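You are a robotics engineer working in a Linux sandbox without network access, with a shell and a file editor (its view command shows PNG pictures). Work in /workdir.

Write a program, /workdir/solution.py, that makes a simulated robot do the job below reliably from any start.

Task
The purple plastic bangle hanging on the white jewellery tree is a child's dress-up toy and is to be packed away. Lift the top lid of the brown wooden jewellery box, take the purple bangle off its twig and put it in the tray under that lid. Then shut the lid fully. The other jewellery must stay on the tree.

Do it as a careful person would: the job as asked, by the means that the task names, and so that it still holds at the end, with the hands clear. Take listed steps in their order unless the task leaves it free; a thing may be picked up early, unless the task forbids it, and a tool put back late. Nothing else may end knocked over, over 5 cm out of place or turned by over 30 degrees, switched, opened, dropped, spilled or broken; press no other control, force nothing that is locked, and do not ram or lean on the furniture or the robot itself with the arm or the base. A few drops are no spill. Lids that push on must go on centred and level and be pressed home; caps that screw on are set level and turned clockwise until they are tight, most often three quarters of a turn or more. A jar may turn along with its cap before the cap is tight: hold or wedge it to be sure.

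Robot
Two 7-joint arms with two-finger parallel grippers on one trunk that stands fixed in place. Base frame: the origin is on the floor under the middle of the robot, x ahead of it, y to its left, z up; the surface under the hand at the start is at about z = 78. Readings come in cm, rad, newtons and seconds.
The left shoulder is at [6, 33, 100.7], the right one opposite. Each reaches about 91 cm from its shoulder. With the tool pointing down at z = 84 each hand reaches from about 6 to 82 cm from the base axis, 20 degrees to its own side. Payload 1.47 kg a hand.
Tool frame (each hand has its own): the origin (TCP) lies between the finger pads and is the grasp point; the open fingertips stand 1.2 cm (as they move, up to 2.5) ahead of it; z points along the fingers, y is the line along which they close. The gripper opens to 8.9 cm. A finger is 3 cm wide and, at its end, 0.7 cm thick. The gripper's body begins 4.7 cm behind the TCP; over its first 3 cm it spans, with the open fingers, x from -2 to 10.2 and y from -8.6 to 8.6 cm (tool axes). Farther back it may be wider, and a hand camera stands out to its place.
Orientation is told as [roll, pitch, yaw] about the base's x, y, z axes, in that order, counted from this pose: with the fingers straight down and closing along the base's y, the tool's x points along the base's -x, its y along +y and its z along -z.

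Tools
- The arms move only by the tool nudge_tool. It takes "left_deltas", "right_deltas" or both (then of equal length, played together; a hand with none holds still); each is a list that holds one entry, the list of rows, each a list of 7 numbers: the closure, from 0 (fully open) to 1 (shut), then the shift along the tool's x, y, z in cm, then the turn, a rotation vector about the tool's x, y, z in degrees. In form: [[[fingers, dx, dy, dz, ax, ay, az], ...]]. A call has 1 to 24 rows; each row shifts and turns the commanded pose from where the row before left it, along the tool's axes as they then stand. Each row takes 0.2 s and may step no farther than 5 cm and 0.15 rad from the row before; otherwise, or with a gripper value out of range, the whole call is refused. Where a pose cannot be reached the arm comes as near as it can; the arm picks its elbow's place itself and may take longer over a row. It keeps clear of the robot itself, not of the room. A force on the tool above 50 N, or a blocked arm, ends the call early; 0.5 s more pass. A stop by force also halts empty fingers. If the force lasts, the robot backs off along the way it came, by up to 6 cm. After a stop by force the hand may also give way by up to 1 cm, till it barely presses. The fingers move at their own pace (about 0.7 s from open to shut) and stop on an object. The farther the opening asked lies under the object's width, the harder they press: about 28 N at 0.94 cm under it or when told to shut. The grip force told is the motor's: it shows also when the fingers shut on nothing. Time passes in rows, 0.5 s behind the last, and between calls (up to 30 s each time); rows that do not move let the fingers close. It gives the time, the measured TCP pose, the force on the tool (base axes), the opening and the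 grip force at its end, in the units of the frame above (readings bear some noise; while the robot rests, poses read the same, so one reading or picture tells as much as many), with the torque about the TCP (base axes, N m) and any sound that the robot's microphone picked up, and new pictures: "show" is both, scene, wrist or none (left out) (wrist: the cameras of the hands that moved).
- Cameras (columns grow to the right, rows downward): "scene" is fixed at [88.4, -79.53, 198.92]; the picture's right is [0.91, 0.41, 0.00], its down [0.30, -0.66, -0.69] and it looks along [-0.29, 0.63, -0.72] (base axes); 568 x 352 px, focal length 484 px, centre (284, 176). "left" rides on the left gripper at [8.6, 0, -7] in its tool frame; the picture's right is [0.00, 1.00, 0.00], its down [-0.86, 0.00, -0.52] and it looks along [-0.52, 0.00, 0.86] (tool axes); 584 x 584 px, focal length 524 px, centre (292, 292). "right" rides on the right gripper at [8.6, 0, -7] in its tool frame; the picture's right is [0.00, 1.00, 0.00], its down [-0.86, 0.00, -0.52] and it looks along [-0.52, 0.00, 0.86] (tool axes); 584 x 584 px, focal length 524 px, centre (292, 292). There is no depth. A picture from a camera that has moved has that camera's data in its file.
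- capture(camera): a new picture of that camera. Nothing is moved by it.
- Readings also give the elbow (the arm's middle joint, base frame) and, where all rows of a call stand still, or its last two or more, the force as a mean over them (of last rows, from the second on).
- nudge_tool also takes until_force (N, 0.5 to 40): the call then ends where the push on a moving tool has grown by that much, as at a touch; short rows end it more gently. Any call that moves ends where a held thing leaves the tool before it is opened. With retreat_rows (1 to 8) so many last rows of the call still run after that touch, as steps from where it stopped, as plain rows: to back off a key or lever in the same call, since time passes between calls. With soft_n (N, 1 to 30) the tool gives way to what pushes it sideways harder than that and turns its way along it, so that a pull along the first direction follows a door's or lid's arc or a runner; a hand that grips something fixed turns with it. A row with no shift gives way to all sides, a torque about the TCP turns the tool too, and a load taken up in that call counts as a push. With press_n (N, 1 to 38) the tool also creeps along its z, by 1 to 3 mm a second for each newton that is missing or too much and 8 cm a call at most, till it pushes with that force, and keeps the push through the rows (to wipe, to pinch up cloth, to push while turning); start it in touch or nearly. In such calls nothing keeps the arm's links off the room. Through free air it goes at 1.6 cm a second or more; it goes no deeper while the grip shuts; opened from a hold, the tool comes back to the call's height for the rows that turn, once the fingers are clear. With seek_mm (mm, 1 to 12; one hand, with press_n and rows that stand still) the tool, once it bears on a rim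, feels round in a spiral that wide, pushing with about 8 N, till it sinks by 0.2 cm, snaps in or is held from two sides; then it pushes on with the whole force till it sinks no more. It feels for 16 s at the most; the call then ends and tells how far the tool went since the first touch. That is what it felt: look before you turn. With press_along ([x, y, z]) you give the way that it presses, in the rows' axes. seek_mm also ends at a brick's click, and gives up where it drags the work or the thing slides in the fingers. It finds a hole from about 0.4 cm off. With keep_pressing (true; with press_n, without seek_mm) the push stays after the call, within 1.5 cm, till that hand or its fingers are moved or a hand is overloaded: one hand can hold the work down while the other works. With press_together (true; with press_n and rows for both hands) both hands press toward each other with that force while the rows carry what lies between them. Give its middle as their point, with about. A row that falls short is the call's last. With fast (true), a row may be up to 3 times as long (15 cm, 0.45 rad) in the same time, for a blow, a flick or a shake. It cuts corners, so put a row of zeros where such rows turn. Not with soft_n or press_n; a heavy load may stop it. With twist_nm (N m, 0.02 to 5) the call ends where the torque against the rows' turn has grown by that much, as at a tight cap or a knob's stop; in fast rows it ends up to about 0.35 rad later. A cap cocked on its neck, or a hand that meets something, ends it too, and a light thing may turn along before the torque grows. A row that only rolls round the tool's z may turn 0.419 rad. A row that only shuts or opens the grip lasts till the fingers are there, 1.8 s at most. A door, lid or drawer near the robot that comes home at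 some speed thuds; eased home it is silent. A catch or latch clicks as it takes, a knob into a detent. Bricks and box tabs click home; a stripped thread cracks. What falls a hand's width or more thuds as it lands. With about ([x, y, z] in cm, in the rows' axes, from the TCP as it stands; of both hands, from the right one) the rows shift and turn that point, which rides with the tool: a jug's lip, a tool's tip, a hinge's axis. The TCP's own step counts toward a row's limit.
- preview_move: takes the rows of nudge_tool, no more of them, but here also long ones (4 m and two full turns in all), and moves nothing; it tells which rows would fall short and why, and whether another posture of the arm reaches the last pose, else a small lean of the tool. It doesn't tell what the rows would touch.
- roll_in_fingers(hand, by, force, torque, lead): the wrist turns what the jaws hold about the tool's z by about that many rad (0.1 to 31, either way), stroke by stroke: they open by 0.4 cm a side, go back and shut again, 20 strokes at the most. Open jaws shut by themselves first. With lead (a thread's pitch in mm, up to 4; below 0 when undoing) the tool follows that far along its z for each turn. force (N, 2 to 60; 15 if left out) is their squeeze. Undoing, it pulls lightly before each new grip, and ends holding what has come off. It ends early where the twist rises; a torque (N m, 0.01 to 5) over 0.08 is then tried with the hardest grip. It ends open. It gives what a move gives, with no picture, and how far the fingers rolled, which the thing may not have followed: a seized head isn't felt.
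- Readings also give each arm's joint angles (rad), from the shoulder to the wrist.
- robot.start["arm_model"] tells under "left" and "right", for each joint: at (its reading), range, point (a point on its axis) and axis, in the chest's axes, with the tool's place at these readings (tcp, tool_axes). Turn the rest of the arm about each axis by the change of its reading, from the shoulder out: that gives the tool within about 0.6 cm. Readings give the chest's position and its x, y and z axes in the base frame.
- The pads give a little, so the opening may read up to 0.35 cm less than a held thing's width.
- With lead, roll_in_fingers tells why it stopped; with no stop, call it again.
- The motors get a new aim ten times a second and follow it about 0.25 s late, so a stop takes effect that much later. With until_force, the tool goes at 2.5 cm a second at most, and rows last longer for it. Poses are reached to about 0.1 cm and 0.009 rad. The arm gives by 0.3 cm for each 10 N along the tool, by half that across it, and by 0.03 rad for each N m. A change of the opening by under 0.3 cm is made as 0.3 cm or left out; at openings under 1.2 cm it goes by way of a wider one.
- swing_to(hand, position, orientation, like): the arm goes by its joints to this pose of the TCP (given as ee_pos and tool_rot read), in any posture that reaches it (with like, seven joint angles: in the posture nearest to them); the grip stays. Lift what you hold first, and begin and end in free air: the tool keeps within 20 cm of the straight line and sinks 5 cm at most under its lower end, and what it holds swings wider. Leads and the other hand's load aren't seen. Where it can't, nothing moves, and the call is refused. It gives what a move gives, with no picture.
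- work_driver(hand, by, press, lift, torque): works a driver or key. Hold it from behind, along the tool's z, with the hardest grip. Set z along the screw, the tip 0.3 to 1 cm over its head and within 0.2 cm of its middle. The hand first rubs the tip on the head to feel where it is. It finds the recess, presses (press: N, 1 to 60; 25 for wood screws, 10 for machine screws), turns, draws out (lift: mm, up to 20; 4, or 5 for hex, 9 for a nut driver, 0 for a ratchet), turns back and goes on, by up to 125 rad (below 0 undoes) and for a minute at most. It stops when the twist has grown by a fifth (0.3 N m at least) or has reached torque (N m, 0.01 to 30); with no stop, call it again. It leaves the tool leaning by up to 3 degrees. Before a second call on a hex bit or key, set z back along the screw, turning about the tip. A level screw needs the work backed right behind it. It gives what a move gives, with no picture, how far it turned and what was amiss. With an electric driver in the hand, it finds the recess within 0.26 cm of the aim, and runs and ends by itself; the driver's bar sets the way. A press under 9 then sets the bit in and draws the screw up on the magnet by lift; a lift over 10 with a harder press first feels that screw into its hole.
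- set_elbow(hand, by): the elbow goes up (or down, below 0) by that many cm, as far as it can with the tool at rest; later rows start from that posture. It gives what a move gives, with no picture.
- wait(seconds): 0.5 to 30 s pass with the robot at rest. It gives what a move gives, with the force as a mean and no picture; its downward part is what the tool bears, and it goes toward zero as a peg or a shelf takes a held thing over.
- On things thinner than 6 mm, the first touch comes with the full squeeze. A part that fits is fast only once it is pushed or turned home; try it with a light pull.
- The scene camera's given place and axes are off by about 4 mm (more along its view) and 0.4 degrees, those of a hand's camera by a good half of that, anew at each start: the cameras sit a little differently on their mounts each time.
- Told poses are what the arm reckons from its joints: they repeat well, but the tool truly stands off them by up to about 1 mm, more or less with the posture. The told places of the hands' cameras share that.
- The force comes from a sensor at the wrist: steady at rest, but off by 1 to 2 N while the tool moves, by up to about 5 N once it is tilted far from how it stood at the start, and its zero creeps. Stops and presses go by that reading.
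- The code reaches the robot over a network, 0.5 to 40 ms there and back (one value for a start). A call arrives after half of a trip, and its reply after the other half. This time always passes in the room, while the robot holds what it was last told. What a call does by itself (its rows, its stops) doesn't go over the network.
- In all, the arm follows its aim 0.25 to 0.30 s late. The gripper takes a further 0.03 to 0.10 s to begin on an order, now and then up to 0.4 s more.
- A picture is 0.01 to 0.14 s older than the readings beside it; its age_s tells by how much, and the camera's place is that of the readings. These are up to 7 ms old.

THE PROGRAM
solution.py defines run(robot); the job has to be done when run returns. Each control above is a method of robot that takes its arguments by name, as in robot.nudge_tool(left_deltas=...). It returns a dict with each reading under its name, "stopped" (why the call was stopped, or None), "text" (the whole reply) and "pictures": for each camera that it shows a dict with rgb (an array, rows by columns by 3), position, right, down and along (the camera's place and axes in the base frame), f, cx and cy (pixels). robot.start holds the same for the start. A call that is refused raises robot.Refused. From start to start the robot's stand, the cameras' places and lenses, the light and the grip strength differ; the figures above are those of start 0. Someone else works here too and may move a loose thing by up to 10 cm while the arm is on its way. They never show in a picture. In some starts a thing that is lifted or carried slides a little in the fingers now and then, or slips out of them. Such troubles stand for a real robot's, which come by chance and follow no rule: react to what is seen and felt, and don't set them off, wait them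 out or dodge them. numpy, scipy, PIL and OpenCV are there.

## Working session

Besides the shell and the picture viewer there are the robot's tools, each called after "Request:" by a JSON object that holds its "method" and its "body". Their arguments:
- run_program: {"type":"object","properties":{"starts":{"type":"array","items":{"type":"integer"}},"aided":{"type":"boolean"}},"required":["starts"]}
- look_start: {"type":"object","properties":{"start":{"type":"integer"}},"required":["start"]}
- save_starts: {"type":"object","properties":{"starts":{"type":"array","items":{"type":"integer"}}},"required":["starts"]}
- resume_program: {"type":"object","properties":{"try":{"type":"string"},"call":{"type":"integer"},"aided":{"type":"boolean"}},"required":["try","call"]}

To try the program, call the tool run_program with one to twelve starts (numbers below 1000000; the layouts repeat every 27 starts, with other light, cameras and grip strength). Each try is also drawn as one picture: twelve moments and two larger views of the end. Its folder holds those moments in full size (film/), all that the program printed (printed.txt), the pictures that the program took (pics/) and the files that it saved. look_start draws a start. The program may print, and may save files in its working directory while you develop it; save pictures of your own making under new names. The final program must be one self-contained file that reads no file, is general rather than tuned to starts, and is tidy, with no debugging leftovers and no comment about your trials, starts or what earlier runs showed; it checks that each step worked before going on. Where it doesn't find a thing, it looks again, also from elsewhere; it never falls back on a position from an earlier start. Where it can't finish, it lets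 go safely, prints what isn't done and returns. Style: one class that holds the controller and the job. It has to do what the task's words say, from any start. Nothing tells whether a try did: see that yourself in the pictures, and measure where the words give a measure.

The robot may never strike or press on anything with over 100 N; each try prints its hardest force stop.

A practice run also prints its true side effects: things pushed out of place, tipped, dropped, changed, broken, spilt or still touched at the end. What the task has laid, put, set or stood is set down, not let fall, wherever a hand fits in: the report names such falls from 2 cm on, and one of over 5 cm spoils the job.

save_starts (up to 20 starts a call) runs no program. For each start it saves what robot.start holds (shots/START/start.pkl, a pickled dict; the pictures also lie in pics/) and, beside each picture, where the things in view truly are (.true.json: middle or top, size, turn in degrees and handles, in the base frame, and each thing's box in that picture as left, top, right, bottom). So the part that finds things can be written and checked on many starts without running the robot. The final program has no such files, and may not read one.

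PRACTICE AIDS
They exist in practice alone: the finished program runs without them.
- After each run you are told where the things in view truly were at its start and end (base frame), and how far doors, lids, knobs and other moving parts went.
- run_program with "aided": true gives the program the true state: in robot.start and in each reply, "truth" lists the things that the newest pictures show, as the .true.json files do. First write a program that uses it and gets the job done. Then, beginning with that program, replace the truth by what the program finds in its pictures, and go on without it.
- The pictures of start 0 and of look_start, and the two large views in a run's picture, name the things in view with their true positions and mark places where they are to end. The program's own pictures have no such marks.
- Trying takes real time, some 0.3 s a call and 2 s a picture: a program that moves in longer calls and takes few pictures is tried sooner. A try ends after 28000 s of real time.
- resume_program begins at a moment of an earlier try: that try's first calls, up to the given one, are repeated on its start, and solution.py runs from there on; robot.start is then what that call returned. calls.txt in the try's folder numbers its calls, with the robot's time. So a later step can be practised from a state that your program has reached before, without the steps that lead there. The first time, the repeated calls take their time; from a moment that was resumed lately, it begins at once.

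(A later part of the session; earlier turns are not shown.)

```bash
cd /workdir && wc -l dev/main.py dev/hook.py solution.py && cat dev/main.py
```

```text
  802 dev/main.py
   26 dev/hook.py
  828 solution.py
 1656 total
"""Packs the purple bangle from the jewellery tree into the top tray of the jewellery box.

The right hand works the lid by its brass tab, the left hand carries the bangle.
Lengths are in cm and angles in degrees.

A hand pose is (x, y, z, azimuth, tilt), the jaws closing along a level line: azimuth is the
side on which the hand's camera sits, tilt lifts the fingers from straight down toward that side.
A box pose is (x, y, table height, yaw, lid angle).
"""
import itertools

import cv2
import numpy as np
from scipy.optimize import least_squares
from scipy.spatial.transform import Rotation

LEFT, RIGHT = "left", "right"
UP = np.array([0.0, 0.0, 1.0])
TABLE = 78.0

# The gripper, in its tool frame.
WIDEST = 8.88
CAMERA = np.array([8.57, 0.0, -6.98])
CAMERA_AXES = np.array([[0.0, 1.0, 0.0], [-0.856, 0.0, -0.517], [-0.517, 0.0, 0.856]])
SIGHT = np.array([-0.40, 0.0, 0.92])  # a line of sight that passes above the fingers
HAND_PARTS = (((-1.5, 4.4, -2.0), (1.5, 5.4, 1.5)), ((-1.5, -5.4, -2.0), (1.5, -4.4, 1.5)),
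              ((-2.0, -7.5, -4.7), (2.0, 7.5, -2.5)), ((-2.0, -8.6, -8.0), (2.0, 8.6, -4.7)),
              ((2.0, -5.0, -12.0), (11.0, 5.0, -4.7)), ((-6.5, -6.0, -28.0), (6.5, 6.0, -8.0)))

# The box's parts as (low corner, high corner): x runs from the tab to the hinge, z from the table.
BODY = ((-7.5, -12.0, 0.0), (7.5, 12.0, 12.4))
TRAY = ((-6.7, -11.2, 9.4), (6.7, 11.2, 12.4))
LID = ((-7.5, -12.0, 12.4), (7.5, 12.0, 13.4))
TAB = ((-9.12, -1.55, 12.65), (-7.5, 1.55, 13.08))
HINGE = np.array([7.6, 0.0, 12.4])
TAB_GRIP = np.array([-8.6, 0.0, 12.9])
TAB_WIDTH = 3.2
LID_OPEN = 98.0

# The bangle: outer width, radius of its middle line, half its wall, half its band.
BANGLE_WIDTH, BANGLE_RADIUS, BANGLE_WALL, BANGLE_BAND = 7.13, 3.47, 0.12, 0.6


def unit(v):
    return v / np.linalg.norm(v, axis=-1, keepdims=True)


def turn(axis, angle):
    return Rotation.from_euler(axis, angle, degrees=True).as_matrix()


def bearing(v):
    return np.degrees(np.arctan2(v[1], v[0]))


def wrap(angle):
    return (angle + 180.0) % 360.0 - 180.0


def tool_axes(azimuth, tilt):
    return turn("z", azimuth) @ turn("y", -tilt) @ np.diag([1.0, -1.0, -1.0])


def shifted(pose, back=0.0, up=0.0):
    """The hand pose drawn back along its fingers and raised."""
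    return np.r_[pose[:3] - back * tool_axes(*pose[3:])[:, 2] + up * UP, pose[3:]]


def view_pose(target, azimuth, tilt, distance):
    """The hand pose from which its camera sees the target at that distance."""
    return np.r_[target - tool_axes(azimuth, tilt) @ (CAMERA + distance * SIGHT), azimuth, tilt]


def fingertip_lead(gap):
    """How far the fingertips stand ahead of the TCP; they swing on links 5.5 cm long."""
    return np.sqrt(5.5 ** 2 - (gap / 2 - 0.89) ** 2) - 3.0


def box_to_base(points, box):
    return np.asarray(points) @ turn("z", box[3]).T + box[:3]


def base_to_box(points, box):
    return (points - box[:3]) @ turn("z", box[3])


def with_lid(points, angle):
    return HINGE + (points - HINGE) @ turn("y", angle).T


def cuboid_edges(low, high):
    corners = np.array(list(itertools.product(*zip(low, high))))
    return np.array([(corners[i], corners[i | b]) for i in range(8) for b in (1, 2, 4) if not i & b])


def cuboid_distance(points, low, high):
    outside = np.maximum(np.subtract(low, points), np.subtract(points, high))
    return np.linalg.norm(np.maximum(outside, 0), axis=-1) + np.minimum(outside.max(-1), 0)


def cuboid_crossing(eye, points, low, high):
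    """Where the lines from the eye (0) to the points (1) enter and leave a cuboid."""
    way = np.where(np.abs(points - eye) < 1e-9, 1e-9, points - eye)
    a, b = (low - eye) / way, (high - eye) / way
    return np.minimum(a, b).max(-1), np.maximum(a, b).min(-1)


def circle(axis, count):
    """Unit vectors evenly spaced round an axis."""
    a = unit(np.cross(axis, np.eye(3)[np.argmin(np.abs(axis))]))
    t = np.linspace(0, 2 * np.pi, count, endpoint=False)[:, None]
    return np.cos(t) * a + np.sin(t) * np.cross(axis, a)


def project(picture, points):
    way = points - picture["position"]
    scale = picture["f"] / np.maximum(way @ picture["along"], 1e-3)
    return np.stack([picture["cx"] - 0.5 + scale * (way @ picture["right"]),
                     picture["cy"] - 0.5 + scale * (way @ picture["down"])], -1)


def rays(picture, pixels):
    across = (np.asarray(pixels) + 0.5 - (picture["cx"], picture["cy"])) / picture["f"]
    return unit(picture["along"] + across @ np.array([picture["right"], picture["down"]]))


class BanglePacker:
    """The controller and the job. A step that goes wrong raises RuntimeError and is tried anew."""

    def __init__(self, robot):
        self.robot = robot
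        self.reading = robot.start
        self.opening = {LEFT: WIDEST, RIGHT: WIDEST}
        self.mount = {LEFT: None, RIGHT: None}
        self.box = None
        self.twig = None
        self.on_tab = False

    # ------------------------------------------------------------------ the job

    def run(self):
        steps = (("open the lid", self.open_lid),
                 ("put the bangle in the tray", self.pack_bangle),
                 ("shut the lid", self.shut_lid))
        for index, (name, step) in enumerate(steps):
            if not self.attempt(name, step, tries=5):
                self.attempt("let go", self.let_go, tries=2)
                print("Not done: " + "; ".join(name for name, _ in steps[index:]) + ".")
                return
        print("Done: the bangle lies in the tray and the lid is shut.")

    def attempt(self, name, step, tries):
        for _ in range(tries):
            try:
                step()
                return True
            except (RuntimeError, self.robot.Refused) as trouble:
                print(f"Trying to {name}: {trouble}")
        return False

    def open_lid(self):
        if self.box is None:
            self.find_box_at_start()
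        self.rest_left()
        self.find_box()
        if self.box[4] < LID_OPEN - 5:
            self.grip_tab()
            self.swing_lid(LID_OPEN - 1.5)
            self.release_tab()
        self.watch_box()

    def pack_bangle(self):
        if not self.holds_bangle():
            centre, axis = self.find_bangle()
            if self.in_tray(centre, axis):
                return
            self.take_bangle(centre, axis)
        self.lay_in_tray()
        seen = self.see_bangle(LEFT)
        self.rest_left()
        if seen is None or not self.in_tray(*seen):
            raise RuntimeError("the bangle is not seen lying in the tray")

    def shut_lid(self):
        self.rest_left()
        self.find_box()
        if self.box[4] > 1.2:
            self.grip_tab()
            self.ease_lid_home()
            self.release_tab()
            self.find_box()
        if self.box[4] > 1.2:
            raise RuntimeError(f"the lid still stands {self.box[4]:.0f} degrees open")

    def let_go(self):
        """Sets down what is held and takes both hands clear."""
        if self.holds_bangle():
            self.rest_left()
            self.set_down(np.r_[self.pose(LEFT)[:2], TABLE, self.pose(LEFT)[3], 0.0])
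        self.rest_left()
        self.raise_right()

    # ------------------------------------------------------------------ the lid

    def tab_pose(self, angle):
        """The grip on the tab's side edges. The hand turns half as far as the lid does."""
        point = box_to_base(with_lid(TAB_GRIP, angle), self.box)
        pose = np.r_[point, self.box[3], 58.0 - 48.0 * angle / LID_OPEN]
        return shifted(pose, back=fingertip_lead(TAB_WIDTH) - 0.5)

    def grip_tab(self):
        for _ in range(4):
            aimed = self.tab_pose(self.box[4])
            self.move(RIGHT, [shifted(aimed, back=6.5)], gap=TAB_WIDTH + 1.8)
            if not self.see_box(RIGHT, reach=2.0, swing=4.0):
                raise RuntimeError("the tab is not where it was seen")
            pose = self.tab_pose(self.box[4])
            if np.linalg.norm(pose[:3] - aimed[:3]) < 0.8:
                break
        else:
            raise RuntimeError("the box does not stay in place")
        self.move(RIGHT, [shifted(pose, back=2.5)], step=2.0)
        self.on_tab = True
        if not self.move(RIGHT, [pose], step=0.4, touch=6.0):
            raise RuntimeError("the fingers met something short of the tab")
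        self.set_gap(RIGHT, TAB_WIDTH - 1.0)
        self.check_tab()

    def check_tab(self):
        if abs(self.gap(RIGHT) - TAB_WIDTH) > 0.45:
            raise RuntimeError("the tab is not in the fingers")

    def lid_arc(self, angle, step):
        count = int(abs(angle - self.box[4]) / step) + 2
        return [self.tab_pose(a) for a in np.linspace(self.box[4], angle, count)[1:]]

    def swing_lid(self, angle):
        """Takes the gripped lid to that angle, in stages, feeling for a jam or a lost grip."""
        stages = int(abs(angle - self.box[4]) / 35) + 2
        for stage in np.linspace(self.box[4], angle, stages)[1:]:
            if not self.move(RIGHT, self.lid_arc(stage, 3.0), touch=18.0):
                raise RuntimeError("the lid resists")
            self.box[4] = stage
            self.check_tab()

    def ease_lid_home(self):
        self.swing_lid(min(self.box[4], 3.0))
        self.move(RIGHT, self.lid_arc(-2.0, 0.3), touch=6.0)
        self.box[4] = 0.0

    def release_tab(self):
        self.set_gap(RIGHT, TAB_WIDTH + 1.8)
        self.move(RIGHT, [shifted(self.pose(RIGHT), back=6.5)], step=2.0)
        self.on_tab = False

    def raise_right(self):
        """Frees the right hand and takes it up to where it clears even the open lid."""
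        if self.on_tab:
            if abs(self.gap(RIGHT) - TAB_WIDTH) < 0.45 and self.box[4] < 90:
                self.attempt("lower the lid", self.ease_lid_home, tries=1)
            self.release_tab()
        pose = self.pose(RIGHT)
        if pose[2] < TABLE + 35:
            self.move(RIGHT, [np.r_[pose[:2], TABLE + 35, pose[3], min(pose[4], 40.0)]])

    # ------------------------------------------------------------------ finding the box

    def find_box_at_start(self):
        for hand in (RIGHT, LEFT):
            picture = self.picture(hand, self.robot.start["pictures"].get(hand))
            if self.box is None:
                self.box = self.search_box(picture, hand)

    def find_box(self):
        """Looks at the box from above; if it is not there, looks over the table for it."""
        self.raise_right()
        if self.box is not None:
            self.move(RIGHT, [view_pose(self.box[:3] + 13 * UP, self.box[3], 35.0, 37.0)], gap=WIDEST)
            if self.see_box(RIGHT, reach=12.0, swing=20.0):
                return
        for x, y in ((44, -14), (44, 2), (44, -32), (58, -14)):
            self.move(RIGHT, [view_pose(np.array([x, y, TABLE + 13]), 0.0, 42.0, 44.0)], gap=WIDEST)
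            box = self.search_box(self.picture(RIGHT), RIGHT)
            if box is not None:
                self.box = box
                return
        raise RuntimeError("the jewellery box is not to be seen")

    def watch_box(self):
        """Parks the right hand beside the open box and makes sure from there how it stands."""
        for _ in range(2):
            self.move(RIGHT, [view_pose(self.box[:3] + 13 * UP, self.box[3] - 70, -28.0, 43.0)], gap=WIDEST)
            if self.see_box(RIGHT, reach=12.0, swing=20.0) and self.box[4] > LID_OPEN - 5:
                return
            self.rest_left()
            self.find_box()
        raise RuntimeError("the lid does not stand open")

    def see_box(self, hand, reach, swing):
        """Corrects the box pose from a new picture; tells whether the box was there."""
        picture = self.picture(hand)
        angle = self.box[4]
        for lid, far, turned in ((angle, 2.0, 4.0), (angle, reach, swing),
                                 (0.0 if angle > 45 else LID_OPEN, reach, swing)):
            box = self.locate_box(picture, hand, np.r_[self.box[:4], lid], far, turned, 0.02)
            if box is not None:
                self.box = box
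                return True
        return False

    def search_box(self, picture, hand):
        """Looks for the box anywhere in the picture."""
        ray = rays(picture, (picture["cx"], 0.8 * picture["cy"]))
        middle = picture["position"] + ray * (TABLE + 13 - picture["position"][2]) / ray[2]
        for lid in (0.0, LID_OPEN):
            box = self.locate_box(picture, hand, np.r_[middle[:2], TABLE, 0.0, lid], 22.0, 40.0, 0.5)
            if box is not None:
                return box
        return None

    def locate_box(self, picture, hand, guess, reach, swing, height_doubt):
        """Slides and turns the box's edges over the picture, then fits the best matches closely."""
        hidden = self.finger_shadow(picture, self.gap(hand))
        maps = self.edge_maps(picture, hidden, 5)
        edges, on_tab = self.box_edges(picture, guess, 40)
        if len(on_tab) < 10:
            return None
        step = 5 * np.linalg.norm(edges(guess).mean((0, 1)) - picture["position"]) / picture["f"]
        line = np.arange(-reach, reach + step, step)
        shifts = np.array(list(itertools.product(line, line, [0.0])))
        matches = []
        for yaw in np.arange(-swing, swing + 1e-6, 5.5 * step):
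            box = guess + (0, 0, 0, yaw, 0)
            scores = self.edge_scores(picture, maps, edges(box), np.where(on_tab, 2.0, 1.0), shifts)
            matches.append((scores.max(), box + np.r_[shifts[scores.argmax()], 0, 0]))
        best, best_share = None, 0.0
        doubt = np.array([1.0, 1.0, height_doubt, 6.0, 0.05 if height_doubt > 0.1 else 2.0])
        for _, box in sorted(matches, key=lambda match: -match[0])[:3]:
            edges, on_tab = self.box_edges(picture, box, 22)
            box, found, visible = self.fit_edges(picture, edges, box, doubt, hidden)
            share = found.sum() / max(visible.sum(), 1)
            if found.sum() >= 25 and (found & on_tab).sum() >= 2 and share > best_share:
                best, best_share = box, share
        self.note("box", best, best_share)
        return best if best_share > 0.62 else None

    def box_edges(self, picture, box, length):
        """The pieces of the box's edges that the camera can see, as a function of the box pose."""
        lid = np.vstack([cuboid_edges(*LID), cuboid_edges(*TAB)])
        if box[4] < 6:
            lid = lid[(lid[:, :, 2] > HINGE[2]).all(1)]
        rim = [edge for edge in cuboid_edges(*BODY) if (edge[:, 2] > 0).all()]
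        pieces = np.vstack([lid, rim, cuboid_edges(*TRAY)])
        on_lid = np.arange(len(pieces)) < len(lid)

        def placed(pose):
            return box_to_base(np.where(on_lid[:, None, None], with_lid(pieces, pose[4]), pieces), pose)

        on_tab = on_lid & (np.abs(pieces[:, 0, 1]) < 2)
        index, pieces = self.cut_edges(pieces, project(picture, placed(box)), length)
< truncated lines 366-549 >
...ys = [[goal], [side, goal],
                [np.r_[start[:2], max(start[2], TABLE + 22), start[3:]], side,
                 np.r_[goal[:2], max(goal[2], TABLE + 22), goal[3:]], goal],
                [np.r_[start[:2], top, start[3:]], np.r_[goal[:2], top, goal[3:]], goal]]

        def room(way):
            poses = np.vstack([np.linspace(a, b, 10) for a, b in zip([start] + way, way)])
            return min(self.room_round(pose[:3] + hull @ tool_axes(*pose[3:]).T) for pose in poses)

        rooms = [min(room(way), 3.0) for way in ways]
        self.move(LEFT, ways[int(np.argmax(np.array(rooms) > max(rooms) - 0.1))], step=3.5)

    def rest_left(self):
        """Takes the left hand back from the tree or up from the table, out of the right hand's way."""
        pose = self.pose(LEFT)
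        if self.opening[LEFT] < BANGLE_WIDTH and not self.holds_bangle():
            self.set_gap(LEFT, WIDEST)
        if self.twig is not None and np.linalg.norm(pose[:3] - self.twig[:3]) < 10:
            self.move(LEFT, [shifted(pose, back=12.0)], step=2.0)
        elif pose[2] < TABLE + 20:
            self.move(LEFT, [shifted(pose, back=8.0)], step=2.0)
        rest = np.array([36.0, 27.0, 112.0, -110.0, 0.0])
        if self.box is None:
            self.move(LEFT, [rest])
        elif np.abs(self.pose(LEFT) - rest).max() > 2:
            self.travel(rest)

    def see_bangle(self, hand, axes=None):
        """The bangle's centre and axis from a new picture, or None."""
        picture = self.picture(hand)
        if axes is None:
            axes = [UP] + [turn("z", bearing(picture["along"]) + yaw)[:, 0] for yaw in (-35, 0, 35)]
        colour = cv2.GaussianBlur(picture["rgb"].astype(np.float32), (0, 0), 1.0)
        purple = (np.minimum(colour[..., 0], colour[..., 2]) - colour[..., 1]) / (colour.max(2) + 25)
        _, labels, stats, _ = cv2.connectedComponentsWithStats(cv2.dilate(np.uint8(purple > 0.06), np.ones((9, 9))))
        best, best_match = None, 0.0
        for label in 1 + np.argsort(-stats[1:, cv2.CC_STAT_AREA])[:4]:
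            blob = labels == label
            mask = blob & (purple > max(0.05, 0.45 * np.percentile(purple[blob & (purple > 0.06)], 80)))
            if max(stats[label, 2:4]) < 45 or mask.sum() < 80:
                continue
            for axis in axes:
                ring, match = self.fit_ring(picture, mask, axis)
                if match > best_match and ring[0][2] > TABLE - 2:
                    best, best_match = ring, match
        self.note("ring", best, best_match)
        return best if best_match > 0.4 else None

    def fit_ring(self, picture, mask, first_axis):
        """Fits the bangle's shape to purple pixels; gives (centre, axis) and how well it matches."""
        eye, focal = picture["position"], picture["f"]
        outline = mask & (cv2.erode(np.uint8(mask), np.ones((3, 3))) == 0)
        body_pixels, outline_pixels = [np.argwhere(m)[np.linspace(0, m.sum() - 1, 400).astype(int), ::-1]
                                       for m in (mask, outline)]
        body_rays, outline_rays = rays(picture, body_pixels), rays(picture, outline_pixels)
        middle, sides, _ = cv2.minAreaRect(np.float32(body_pixels))
        size, ray = max(sides), rays(picture, middle)
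        across = circle(first_axis, 4)[:2]

        def axis_of(x):
            return unit(first_axis + x[3:5] @ across)

        def misses(x, lines):
            """In pixels, how far lines of sight pass from the band's middle, and its half width there."""
            axis = axis_of(x)
            spokes = circle(axis, 72)
            spokes = spokes[np.argmax(lines @ unit(x[:3] + BANGLE_RADIUS * spokes - eye).T, 1)]
            way = x[:3] + BANGLE_RADIUS * spokes - eye
            normal = unit(np.cross(np.cross(axis, spokes), lines))
            half = np.hypot(BANGLE_BAND * (normal @ axis), BANGLE_WALL * np.sum(normal * spokes, 1))
            return np.array([np.abs(np.sum(way * normal, 1)), half]) * focal / np.linalg.norm(way, axis=1)

        x = np.r_[eye + ray * BANGLE_WIDTH * focal / size / (ray @ picture["along"]), 0, 0]
        x = least_squares(lambda x: misses(x, body_rays)[0], x, loss="cauchy", f_scale=size / 12,
                          x_scale=[1, 1, 1, 0.2, 0.2], max_nfev=25).x
        x = least_squares(lambda x: np.r_[np.subtract(*misses(x, outline_rays)) - x[5], x[5]], np.r_[x, 0],
                          loss="cauchy", f_scale=size / 80, x_scale=[1, 1, 1, 0.2, 0.2, 3], max_nfev=25).x
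        explained = np.mean(np.subtract(*misses(x, body_rays)) < 1.5)
        on_outline = np.mean(np.abs(np.subtract(*misses(x, outline_rays)) - x[5]) < 1.5 + size / 100)
        line = np.float32(project(picture, x[:3] + BANGLE_RADIUS * circle(axis_of(x), 72)))
        covered = cv2.remap(cv2.dilate(np.float32(mask), np.ones((3, 3))), line[None], None, cv2.INTER_NEAREST).mean()
        return (x[:3], axis_of(x)), explained * on_outline * covered

    # ------------------------------------------------------------------ pictures and edges

    def picture(self, hand, picture=None):
        """A picture of a hand's camera, its place corrected for how it sits on its mount."""
        picture = dict(picture or self.robot.capture(camera=hand)["pictures"][hand])
        axes = np.array([picture["right"], picture["down"], picture["along"]]).T @ CAMERA_AXES
        if self.mount[hand] is None and self.gap(hand) > WIDEST - 0.2:
            self.mount[hand] = self.mount_offset(picture, axes)
        if self.mount[hand] is not None:
            picture["position"] = picture["position"] + axes @ self.mount[hand]
        return picture

    def mount_offset(self, picture, axes):
        """How far the camera sits off its told place, from where it sees the open fingers."""
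        y = WIDEST / 2
        edges = np.array([[(-1.1, y, 1.15), (1.0, y, 1.15)], [(-1.42, y, 0.8), (-1.42, y, -0.9)],
                          [(1.58, y + 0.7, 0.8), (1.58, y + 0.7, 0.2)], [(1.58, y + 0.2, 1.0), (1.58, y + 0.6, 1.0)]])
        edges = picture["position"] + (np.vstack([edges, edges * (1, -1, 1)]) - CAMERA) @ axes.T
        _, pieces = self.cut_edges(edges, project(picture, edges), 12)
        line = np.arange(-0.77, 0.78, 0.07)
        offsets = np.array(list(itertools.product(line, line, line)))
        nothing = np.zeros(picture["rgb"].shape[:2], bool)
        scores = self.edge_scores(picture, self.edge_maps(picture, nothing, 3), pieces,
                                  np.ones(len(pieces)), -offsets @ axes.T)
        offset, found, visible = self.fit_edges(picture, lambda offset: pieces - axes @ offset,
                                                offsets[scores.argmax()], np.full(3, 0.5), nothing)
        self.note("mount", offset, found.sum() / visible.sum())
        return offset if found.sum() > 0.7 * visible.sum() else None

    @staticmethod
    def finger_shadow(picture, gap):
        """The pixels that the fingers may hide."""
        row, column = np.indices(picture["rgb"].shape[:2])
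        below = row - picture["cy"]
        free = (gap / 2 - 0.4) * picture["f"] / 13.5 - 0.1 * np.maximum(below - 190, 0)
        return (below > 0.08 * picture["f"]) & (np.abs(column - picture["cx"]) > free)

    @staticmethod
    def tones(picture):
        return cv2.GaussianBlur(np.log(picture["rgb"].astype(np.float32) + 15), (0, 0), 0.8)

    @staticmethod
    def cut_edges(edges, pixels, length):
        """Cuts edges into pieces about that many pixels long; gives each piece's edge and the pieces."""
        counts = np.clip(np.round(np.linalg.norm(pixels[:, 1] - pixels[:, 0], axis=1) / length), 1, 30).astype(int)
        index = np.repeat(np.arange(len(edges)), counts)
        spans = np.vstack([(np.arange(count)[:, None] + (0.1, 0.9)) / count for count in counts])
        return index, edges[index, :1] + spans[..., None] * np.diff(edges[index], axis=1)

    def edge_maps(self, picture, hidden, slack):
        """For twelve directions, how much of an edge runs that way near each pixel."""
        tones = self.tones(picture)
        along_x, along_y = [cv2.Sobel(tones, cv2.CV_32F, *order, scale=0.25) for order in ((1, 0), (0, 1))]
        maps = []
        for angle in np.arange(12) * np.pi / 12:
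            way = np.float32([np.cos(angle), np.sin(angle)])
            stroke = np.zeros((11, 11), np.float32)
            cv2.line(stroke, *[tuple(np.round(5 + end * way).astype(int).tolist()) for end in (-5, 5)], 1)
            edge = cv2.filter2D(along_y * way[0] - along_x * way[1], -1, stroke / stroke.sum())
            edge = np.linalg.norm(edge, axis=2)
            edge = cv2.blur(cv2.dilate(edge / (edge + 0.06), np.ones((slack, slack))), (3, 3))
            edge -= 0.6 * cv2.blur(edge, (61, 61))
            edge[hidden] = edge.mean()
            maps.append(np.pad(edge, 1, constant_values=edge.mean()))
        return np.array(maps)

    @staticmethod
    def edge_scores(picture, maps, pieces, weights, shifts):
        """How well the edge pieces match the picture when they are moved by each of the shifts."""
        way = np.diff(project(picture, pieces), axis=1)[:, 0]
        direction = np.round(np.arctan2(way[:, 1], way[:, 0]) * 12 / np.pi).astype(int) % 12
        axes = np.array([picture["right"], picture["down"], picture["along"]]).T
        points = np.float32((pieces.mean(1) - picture["position"]) @ axes) + np.float32(shifts @ axes)[:, None]
        scale = np.float32(picture["f"]) / np.maximum(points[..., 2], 1)
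        column = np.clip(points[..., 0] * scale + picture["cx"] + 1, 0, maps.shape[2] - 1).astype(np.int32)
        row = np.clip(points[..., 1] * scale + picture["cy"] + 1, 0, maps.shape[1] - 1).astype(np.int32)
        return maps[direction, row, column] @ weights / weights.sum()

    def fit_edges(self, picture, model, guess, doubt, hidden):
        """Adjusts the guess till model(guess), a list of edge pieces, lies on the picture's edges.

        Gives the result, which pieces found their edge, and which were in view.
        """
        tones = self.tones(picture)
        limit = np.array(tones.shape[1::-1]) - 1
        x = guess
        for window in (6.0, 4.0, 2.5):
            ends = project(picture, model(x))
            middles, way = ends.mean(1), ends[:, 1] - ends[:, 0]
            normals = unit(way[:, ::-1] * (-1, 1))
            column, row = np.clip(middles, 0, limit).astype(int).T
            visible = ((ends > 2) & (ends < limit - 2)).all((1, 2)) & ~hidden[row, column]
            offsets = np.arange(-window - 1, window + 1.01, 0.5)
            samples = (middles[:, None, None] + offsets[:, None, None] * normals[:, None, None]
                       + np.linspace(-0.5, 0.5, 9)[:, None] * way[:, None, None])
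            profiles = cv2.remap(tones, np.float32(samples.reshape(len(ends), -1, 2)), None, cv2.INTER_LINEAR,
                                 borderMode=cv2.BORDER_REPLICATE).reshape(len(ends), -1, 9, 3).mean(2)
            slopes, offsets = np.linalg.norm(profiles[:, 4:] - profiles[:, :-4], axis=2), offsets[2:-2]
            peaks = np.argmax(slopes * np.exp(-0.5 * (offsets / window) ** 2), 1)
            inner = np.clip(peaks, 1, len(offsets) - 2)
            before, peak, after = [slopes[np.arange(len(ends)), inner + k] for k in (-1, 0, 1)]
            usable = visible & (peaks == inner) & (peak > 0.03)
            fine = np.clip(0.25 * (before - after) / np.minimum(before - 2 * peak + after, -1e-6), -0.5, 0.5)
            targets = middles + (offsets[inner] + fine)[:, None] * normals
            weights = usable * np.sqrt(np.minimum(peak / 0.15, 1))

            def errors(x):
                return np.sum((project(picture, model(x)).mean(1) - targets) * normals, 1)

            x = least_squares(lambda x: np.r_[weights * errors(x), (x - guess) / doubt], x, x_scale=doubt,
                              loss="cauchy", f_scale=window / 3, max_nfev=15).x
        return x, usable & (np.abs(errors(x)) < 1.5), visible

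    # ------------------------------------------------------------------ moving

    def gap(self, hand):
        return self.reading[hand + "_finger_gap"]

    def shoulder(self, hand):
        return np.add(self.robot.start["chest position"], self.robot.start["arm_model"][hand]["point"][0])

    def axes(self, hand):
        return Rotation.from_euler("xyz", self.reading[hand + "_tool_rot"]).as_matrix() @ np.diag([-1.0, 1.0, -1.0])

    def pose(self, hand):
        axes = self.axes(hand)
        return np.r_[self.reading[hand + "_ee_pos"], wrap(bearing(axes[:, 1]) + 90),
                     np.degrees(np.arctan2(axes[2, 0], -axes[2, 2]))]

    def unwound(self, hand, pose):
        """The pose's azimuth, counted so that the wrist never rolls through the end of its range."""
        outward = bearing(pose[:3] - self.shoulder(hand))
        return outward + wrap(pose[3] - outward)

    def move(self, hand, poses, step=4.0, gap=None, touch=None):
        """Goes through the poses, step cm a row. With touch (N), tells whether nothing was met."""
        if gap is not None:
            self.opening[hand] = gap
        closure = 1 - self.opening[hand] / WIDEST
        here, axes, rows = self.pose(hand), self.axes(hand), []
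        here[3] = self.unwound(hand, here)
        for pose in poses:
            goal = np.r_[pose[:3], self.unwound(hand, np.asarray(pose)), pose[4]]
            count = int(max(np.linalg.norm(goal[:3] - here[:3]) / step, np.linalg.norm(goal[3:] - here[3:]) / 7)) + 1
            for there in np.linspace(here, goal, count + 1)[1:]:
                new_axes = tool_axes(*there[3:])
                twist = Rotation.from_matrix(axes.T @ new_axes).as_rotvec(degrees=True)
                parts = int(np.linalg.norm(twist) / 8.4) + 1
                for _ in range(parts):
                    rows.append(np.r_[closure, (there[:3] - here[:3]) @ axes / parts, twist / parts].tolist())
                    axes = axes @ Rotation.from_rotvec(twist / parts, degrees=True).as_matrix()
                here = there
        options = {} if touch is None else {"until_force": touch}
        for first in range(0, len(rows), 24):
            self.reading = self.robot.nudge_tool(**{hand + "_deltas": [rows[first:first + 24]]}, **options)
            self.note("move", hand, here)
            if self.reading["stopped"]:
                if touch is not None:
                    return False
                raise RuntimeError(f"the {hand} hand was stopped: {self.reading['stopped']}")
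        if np.linalg.norm(self.pose(hand)[:3] - here[:3]) > 1.5:
            raise RuntimeError(f"the {hand} hand does not reach {np.round(here[:3])}")
        return True

    def set_gap(self, hand, gap):
        self.opening[hand] = gap
        row = [1 - gap / WIDEST, 0, 0, 0, 0, 0, 0]
        self.reading = self.robot.nudge_tool(**{hand + "_deltas": [[row, row]]})
        self.note("grip", hand, gap)

    def note(self, *what):
        pass


def run(robot):
    BanglePacker(robot).run()
```

```bash
cd /workdir && cat dev/hook.py && ls . runs dev view | head -120
```

```text
# ---- development hook
import builtins, pickle
np.set_printoptions(precision=2, suppress=True, linewidth=250)
def _log(*a):
    with open("log.txt", "a") as f: builtins.print(*a, file=f)
def _truth(self):
    T = {t["name"]: t for t in self.reading.get("truth") or []}
    out = []
    if "jewellery box lid" in T: out += ["| lid", T["jewellery box lid"]["now"], T["jewellery box lid"]["pivot"]]
    if "purple bangle" in T:
        c = np.array(T["purple bangle"]["centre"]); out += ["B", c, T["purple bangle"]["tilt"], (c - self.pose(LEFT)[:3]) @ self.axes(LEFT)]
    return out
def _note(self, kind, *what):
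    r = self.reading
    if kind == "move":
        h, goal = what; e = self.pose(h) - goal; e[3] = wrap(e[3])
        _log(r["clock"], "move", h, goal, "err", e, "F", r[h + "_contact_force"], "gap", r[h + "_finger_gap"], "q", np.array(r[h + "_joint angles"]), (r["stopped"] or "")[:70], r.get("heard") or "", *_truth(self))
    elif kind == "grip":
        _log(r["clock"], "grip", *what, "gap", r[what[0] + "_finger_gap"], "F", r[what[0] + "_contact_force"], r.get("heard") or "", *_truth(self))
    else:
        _log(r["clock"], kind, *what)
BanglePacker.note = _note
def print(*a):
    _log("PRINT", *a); builtins.print(*a)
.:
dev
pics
runs
shots
solution.py
start0
view

dev:
base.py
box.py
cal.pkl
crop.py
data.py
edges.py
hook.py
kin.py
m2.py
main.py
montage.py
post.py
ring.py
sheet.py
survey.py
t_box.py
t_cal.py
t_dims.py
t_ring.py
tri.py
truth.py

runs:
003_start0
004_start0
005_start1
006_start1
006_start3
007_start10
007_start11
007_start12
007_start13
007_start14
007_start2
007_start4
007_start5
007_start6
007_start7
007_start8
007_start9

view:
a.png
left.png
right.png
scene0.png
scene1.png
scene2.png
```

```bash
cd /workdir && sed -n 360,555p dev/main.py
```

```text
        index, pieces = self.cut_edges(pieces, project(picture, placed(box)), length)
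        on_lid, on_tab = on_lid[index], on_tab[index]
        eye, middles = base_to_box(picture["position"], box), base_to_box(placed(box).mean(1), box)
        visible = np.linalg.norm(np.diff(project(picture, placed(box)), axis=1)[:, 0], axis=1) > 6
        for part in (LID, TAB):
            enter, leave = cuboid_crossing(with_lid(eye, -box[4]), with_lid(middles, -box[4]), *part)
            visible &= (leave < enter + 1e-4) | (enter > 0.999)
        enter, leave = cuboid_crossing(eye, middles, *BODY)
        tray_enter, tray_leave = cuboid_crossing(eye, middles, *TRAY)
        through_tray = (tray_enter < enter + 1e-4) & (tray_leave > 0.999)
        visible &= (leave < enter + 1e-4) | (enter > 0.999) | through_tray
        pieces, on_lid = pieces[visible], on_lid[visible]
        return placed, on_tab[visible]

    # ------------------------------------------------------------------ the bangle

    def holds_bangle(self):
        return self.opening[LEFT] < BANGLE_WIDTH and self.gap(LEFT) > BANGLE_WIDTH - 0.55

    def check_bangle(self):
        if not self.holds_bangle():
            raise RuntimeError("the bangle is not in the fingers")

    def in_tray(self, centre, axis):
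        x, y, z = base_to_box(centre, self.box)
        return abs(x) < 4.2 and abs(y) < 8.7 and abs(z - TRAY[0][2] - BANGLE_BAND) < 1.0 and abs(axis[2]) > 0.96

    def hangs(self, centre, axis):
        return abs(axis[2]) < 0.5 and centre[2] > TABLE + 17

    def find_bangle(self):
        """Looks toward the tree, and then over the table, till the bangle is seen."""
        self.rest_left()
        self.set_gap(LEFT, WIDEST)
        tree = [(50, 28, 112, -20, 92), (48, 34, 112, 15, 92), (48, 20, 116, -45, 92), (50, 28, 118, -20, 110)]
        table = [(40, 24, 114, -20, 35), (50, 24, 114, -20, 62), (40, 4, 116, -25, 38), (48, 8, 117, -30, 66),
                 (42, 44, 114, 20, 50), (34, 34, 114, -60, 15)]
        if self.twig is not None:
            seen = self.see_bangle(RIGHT)
            if seen is not None:
                return seen
        for view in tree + table if self.twig is None else table[:2] + tree[:1] + table[2:] + tree[1:]:
            self.move(LEFT, [view])
            seen = self.see_bangle(LEFT)
            if seen is not None:
                return seen
        raise RuntimeError("the purple bangle is not to be seen")

    def take_bangle(self, centre, axis):
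        if self.hangs(centre, axis):
            self.take_off_twig(centre, axis)
        else:
            self.pick_up(centre, axis)

    def take_off_twig(self, centre, axis):
        """Grips the ring across its width, lifts it clear of the twig and draws it off along it."""
        def grip_pose():
            inward = axis * np.sign(axis @ (centre - self.shoulder(LEFT)))
            return shifted(np.r_[centre, bearing(inward), 90.0], back=0.8)

        pose = self.pose(LEFT)
        self.move(LEFT, [np.r_[pose[:2], max(pose[2], 112), grip_pose()[3], 80.0]])
        for back in (15.0, 7.0, 7.0, 7.0):
            aimed = centre
            self.move(LEFT, [shifted(grip_pose(), back=back)], step=3.0)
            seen = self.see_bangle(LEFT)
            if seen is None or not self.hangs(*seen):
                raise RuntimeError("the bangle does not hang where it was seen")
            centre, axis = seen
            if back < 10 and np.linalg.norm(centre - aimed) < 0.6:
                break
        else:
            raise RuntimeError("the bangle does not hang still")
        pose = grip_pose()
        self.twig = pose
        if not self.move(LEFT, [pose], step=0.5, touch=4.0):
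            raise RuntimeError("the fingers met something short of the bangle")
        self.set_gap(LEFT, BANGLE_WIDTH - 1.1)
        self.check_bangle()
        way_off = [shifted(pose, back=0.6, up=1.5), shifted(pose, back=2.0, up=2.3), shifted(pose, back=6.0, up=2.3)]
        if not self.move(LEFT, way_off, step=0.5, touch=4.0):
            self.move(LEFT, [way_off[0], shifted(pose, up=0.2)], step=0.5)
            self.set_gap(LEFT, WIDEST)
            raise RuntimeError("the bangle caught on the tree")
        self.move(LEFT, [shifted(pose, back=14.0, up=1.0)], step=2.5)
        self.check_bangle()

    def pick_up(self, centre, axis):
        """Takes a fallen bangle from above, across its width."""
        for _ in range(3):
            aimed = centre
            pose = self.plan_pick(centre, axis)
            above = shifted(pose, back=8.0)
            self.travel(above)
            seen = self.see_bangle(LEFT)
            if seen is None:
                raise RuntimeError("the bangle does not lie where it was seen")
            centre, axis = seen
            if np.linalg.norm(centre - aimed) < 0.6:
                break
        else:
            raise RuntimeError("the bangle does not lie still")
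        pose = self.plan_pick(centre, axis, pose)
        self.move(LEFT, [shifted(pose, back=4.0)], step=2.0)
        self.move(LEFT, [pose], step=0.3, touch=4.0)
        if np.linalg.norm(self.pose(LEFT)[:3] - pose[:3]) > 0.5:
            raise RuntimeError("the fingers met something short of the bangle")
        self.set_gap(LEFT, BANGLE_WIDTH - 1.1)
        self.move(LEFT, [shifted(pose, back=8.0)], step=1.5)
        self.check_bangle()

    def plan_pick(self, centre, axis, like=None):
        """The grip on a lying bangle that keeps the hand best clear of the box and the tree."""
        axis = axis * np.sign(axis[2])
        outward = bearing(centre - self.shoulder(LEFT))
        choices = itertools.product(outward + np.arange(-150, 151, 15), (0, 15, -15, 30, -30, 45, -45, 60))
        hull = np.vstack([np.array(list(itertools.product(*np.linspace(low, high, 5).T))) for low, high in HAND_PARTS])
        best, best_cost = None, np.inf
        for azimuth, tilt in choices if like is None else [like[3:]]:
            axes = tool_axes(azimuth, tilt)
            lean = np.radians(abs(tilt))
            pose = np.r_[centre - axes[:, 2] * fingertip_lead(BANGLE_WIDTH), azimuth, tilt]
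            pose[:3] += 0.45 * axes[:, 2] + max(1.4 * np.sin(lean) - 0.3, 0) * np.sign(tilt) * axes[:, 0]
            room = min(self.room_round(shifted(pose, back)[:3] + hull @ axes.T) for back in (0.0, 4.0, 8.0))
            wrist = shifted(pose, back=8.0 + 24.7)[:3] - self.shoulder(LEFT)
            stretch = np.linalg.norm(wrist) - 7.6 * np.linalg.norm(np.cross(unit(wrist), axes[:, 2]))
            cost = (20 * max(1.5 - room, 0) + 5 * max(stretch - 61, 0) + abs(tilt) / 10
                    + 60 * max(abs(axes[:, 1] @ axis) - 0.12, 0) + abs(azimuth - outward + 90) / 60)
            if (room > 0.2 or like is not None) and cost < best_cost:
                best, best_cost = pose, cost
        if best is None:
            raise RuntimeError("the hand has no room where the bangle lies")
        return best

    def room_round(self, points):
        """The least distance of the points from the box's walls, its lid and the tree's side."""
        local = base_to_box(points, self.box)
        hollow = cuboid_distance(local, TRAY[0], (*TRAY[1][:2], 100.0))
        room = min(np.maximum(cuboid_distance(local, *BODY), -hollow)[local[:, 2] > 0].min(initial=99),
                   cuboid_distance(with_lid(local, -self.box[4]), *LID).min())
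        if self.twig is not None:
            before_tree = (self.twig[:3] - points) @ tool_axes(*self.twig[3:])[:, 2]
            room = min(room, before_tree[points[:, 2] > TABLE + 9].min(initial=99))
        return room

    def lay_in_tray(self):
        """Brings the bangle beside the box, looks how box and bangle sit, and sets it down."""
        for _ in range(3):
            aimed = self.box.copy()
            beside = np.r_[box_to_base((-2.0, 25.0, 21.0), self.box), self.box[3] - 180, 0.0]
            self.travel(beside)
            self.check_bangle()
            self.watch_box()
            if np.linalg.norm(self.box[:2] - aimed[:2]) < 2:
                break
        spot = box_to_base((-0.8, 4.0, TRAY[0][2]), self.box)
        self.move(LEFT, [np.r_[spot + 11 * UP, self.box[3] - 180, 0.0]], step=3.0)
        self.set_down(np.r_[spot, self.box[3] - 180, 0.0])

    def set_down(self, spot):
        """Lowers the held bangle onto the spot till the hand feels it, lets go and rises."""
        self.check_bangle()
        seen = self.see_bangle(LEFT, [tool_axes(*spot[3:])[:, 2]])
        pose = shifted(spot, up=fingertip_lead(BANGLE_WIDTH))
        if seen is not None:
            pose[:2] -= np.clip((seen[0] - self.pose(LEFT)[:3])[:2], -1.5, 1.5)
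        self.move(LEFT, [shifted(pose, up=5.5)], step=2.5)
        self.move(LEFT, [shifted(pose, up=1.2)], step=0.5, touch=8.0)
        self.check_bangle()
        self.move(LEFT, [shifted(pose, up=-0.6)], step=0.15, touch=3.0)
        if not -0.55 < self.pose(LEFT)[2] - pose[2] < 1.5:
            self.move(LEFT, [shifted(pose, up=10.0)], step=2.5)
            raise RuntimeError("the hand did not feel the surface at its height")
        self.set_gap(LEFT, BANGLE_WIDTH + 1.3)
        self.move(LEFT, [shifted(pose, up=2.5)], step=0.8)
        self.move(LEFT, [shifted(pose, up=12.0)], step=2.5)

    def travel(self, goal):
        """Takes the left hand to the goal by the first of a few ways that clears box and tree."""
        start = self.pose(LEFT)
        start[3], goal[3] = self.unwound(LEFT, start), self.unwound(LEFT, goal)
        hull = np.vstack([np.array(list(itertools.product(*np.linspace(low, high, 4).T))) for low, high in HAND_PARTS])
        side = np.r_[box_to_base((-4.0, 32.0, 25.0), self.box), goal[3:]]
        top = TABLE + 36
        ways = [[goal], [side, goal],
                [np.r_[start[:2], max(start[2], TABLE + 22), start[3:]], side,
                 np.r_[goal[:2], max(goal[2], TABLE + 22), goal[3:]], goal],
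                [np.r_[start[:2], top, start[3:]], np.r_[goal[:2], top, goal[3:]], goal]]

        def room(way):
            poses = np.vstack([np.linspace(a, b, 10) for a, b in zip([start] + way, way)])
            return min(self.room_round(pose[:3] + hull @ tool_axes(*pose[3:]).T) for pose in poses)

        rooms = [min(room(way), 3.0) for way in ways]
        self.move(LEFT, ways[int(np.argmax(np.array(rooms) > max(rooms) - 0.1))], step=3.5)
```

Request:
{"method": "run_program", "body": {"starts": [1,3], "aided": true}}

```text
start 1: the program ran to its end; ended at 107 s after 54 calls; force stops 0; side effects: none; picture: runs/008_start1/film.png
truly, at the start (base frame, cm): jewellery box lid middle [49.0, -14.0, 90.9], turned to -0.0 degrees (shut 0.0, open 98.0); purple bangle middle [87.4, 11.7, 109.0], turned -113.0 degrees; top tray of the jewellery box top [49.0, -14.0, 87.4], turned -90.0 degrees
truly, at the end (base frame, cm): jewellery box lid middle [58.2, -14.0, 98.0], turned to 98.0 degrees (shut 0.0, open 98.0); purple bangle middle [87.4, 11.7, 109.0], turned -113.0 degrees; top tray of the jewellery box top [49.0, -14.0, 87.4], turned -90.0 degrees; upper drawer of the jewellery box middle [47.0, -14.0, 84.1], slid to 0.0 (shut 0.0, open 10.0); jewellery box middle [49.0, -14.0, 84.2], turned -90.0 degrees; lower drawer of the jewellery box middle [47.0, -14.0, 79.9], slid to 0.0 (shut 0.0, open 10.0); twig offcut middle [61.5, 24.4, 78.2], turned -82.0 degrees
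truly, parts that move: jewellery box lid turns from 0 (shut) to 98 (open) degrees: -0 at the start, -0 to 98 on the way, 98 at the end; upper drawer of the jewellery box slides from 0 (shut) to 100 (open) mm: 0 at the start, 0 to 0 on the way, 0 at the end; lower drawer of the jewellery box slides from 0 (shut) to 100 (open) mm: 0 at the start, 0 to 0 on the way, 0 at the end
Trying to open the lid: the lid does not stand open
Trying to open the lid: the right hand does not reach [ 32. -14.  94.]
Trying to open the lid: the right hand does not reach [ 34. -14.  94.]
Trying to open the lid: the right hand does not reach [ 34. -13.  94.]
Trying to open the lid: the right hand does not reach [ 34. -13.  93.]
Not done: open the lid; put the bangle in the tray; shut the lid.

start 3: the program ran to its end; ended at 104 s after 73 calls; force stops 0; side effects: none; picture: runs/008_start3/film.png
truly, at the start (base frame, cm): jewellery box lid middle [44.0, -9.0, 90.9], turned to -0.0 degrees (shut 0.0, open 98.0); purple bangle middle [82.4, 16.7, 109.0], turned -113.0 degrees; top tray of the jewellery box top [44.0, -9.0, 87.4], turned -90.0 degrees; upper drawer of the jewellery box middle [42.0, -9.0, 84.1], slid to 0.0 (shut 0.0, open 10.0); jewellery box middle [44.0, -9.0, 84.2], turned -90.0 degrees
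truly, at the end (base frame, cm): jewellery box lid middle [53.2, -9.0, 98.0], turned to 98.0 degrees (shut 0.0, open 98.0); purple bangle middle [82.4, 16.7, 109.0], turned -113.0 degrees; top tray of the jewellery box top [44.0, -9.0, 87.4], turned -90.0 degrees; upper drawer of the jewellery box middle [42.1, -9.0, 84.1], slid to 0.0 (shut 0.0, open 10.0); jewellery box middle [44.0, -9.0, 84.2], turned -90.0 degrees; lower drawer of the jewellery box middle [42.1, -9.0, 79.9], slid to 0.0 (shut 0.0, open 10.0); twig offcut middle [56.5, 29.4, 78.2], turned -82.0 degrees; pencil middle [60.0, 15.0, 78.4], turned -82.0 degrees; twig offcut middle [60.9, 38.6, 78.2], turned -60.0 degrees
truly, parts that move: jewellery box lid turns from 0 (shut) to 98 (open) degrees: -0 at the start, -0 to 98 on the way, 98 at the end; upper drawer of the jewellery box slides from 0 (shut) to 100 (open) mm: 0 at the start, 0 to 0 on the way, 0 at the end; lower drawer of the jewellery box slides from 0 (shut) to 100 (open) mm: 0 at the start, 0 to 0 on the way, 0 at the end
Trying to open the lid: the lid does not stand open
Trying to open the lid: the box does not stay in place
Trying to open the lid: the tab is not in the fingers
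Trying to open the lid: the tab is not in the fingers
Trying to open the lid: the tab is not in the fingers
Not done: open the lid; put the bangle in the tray; shut the lid.
```

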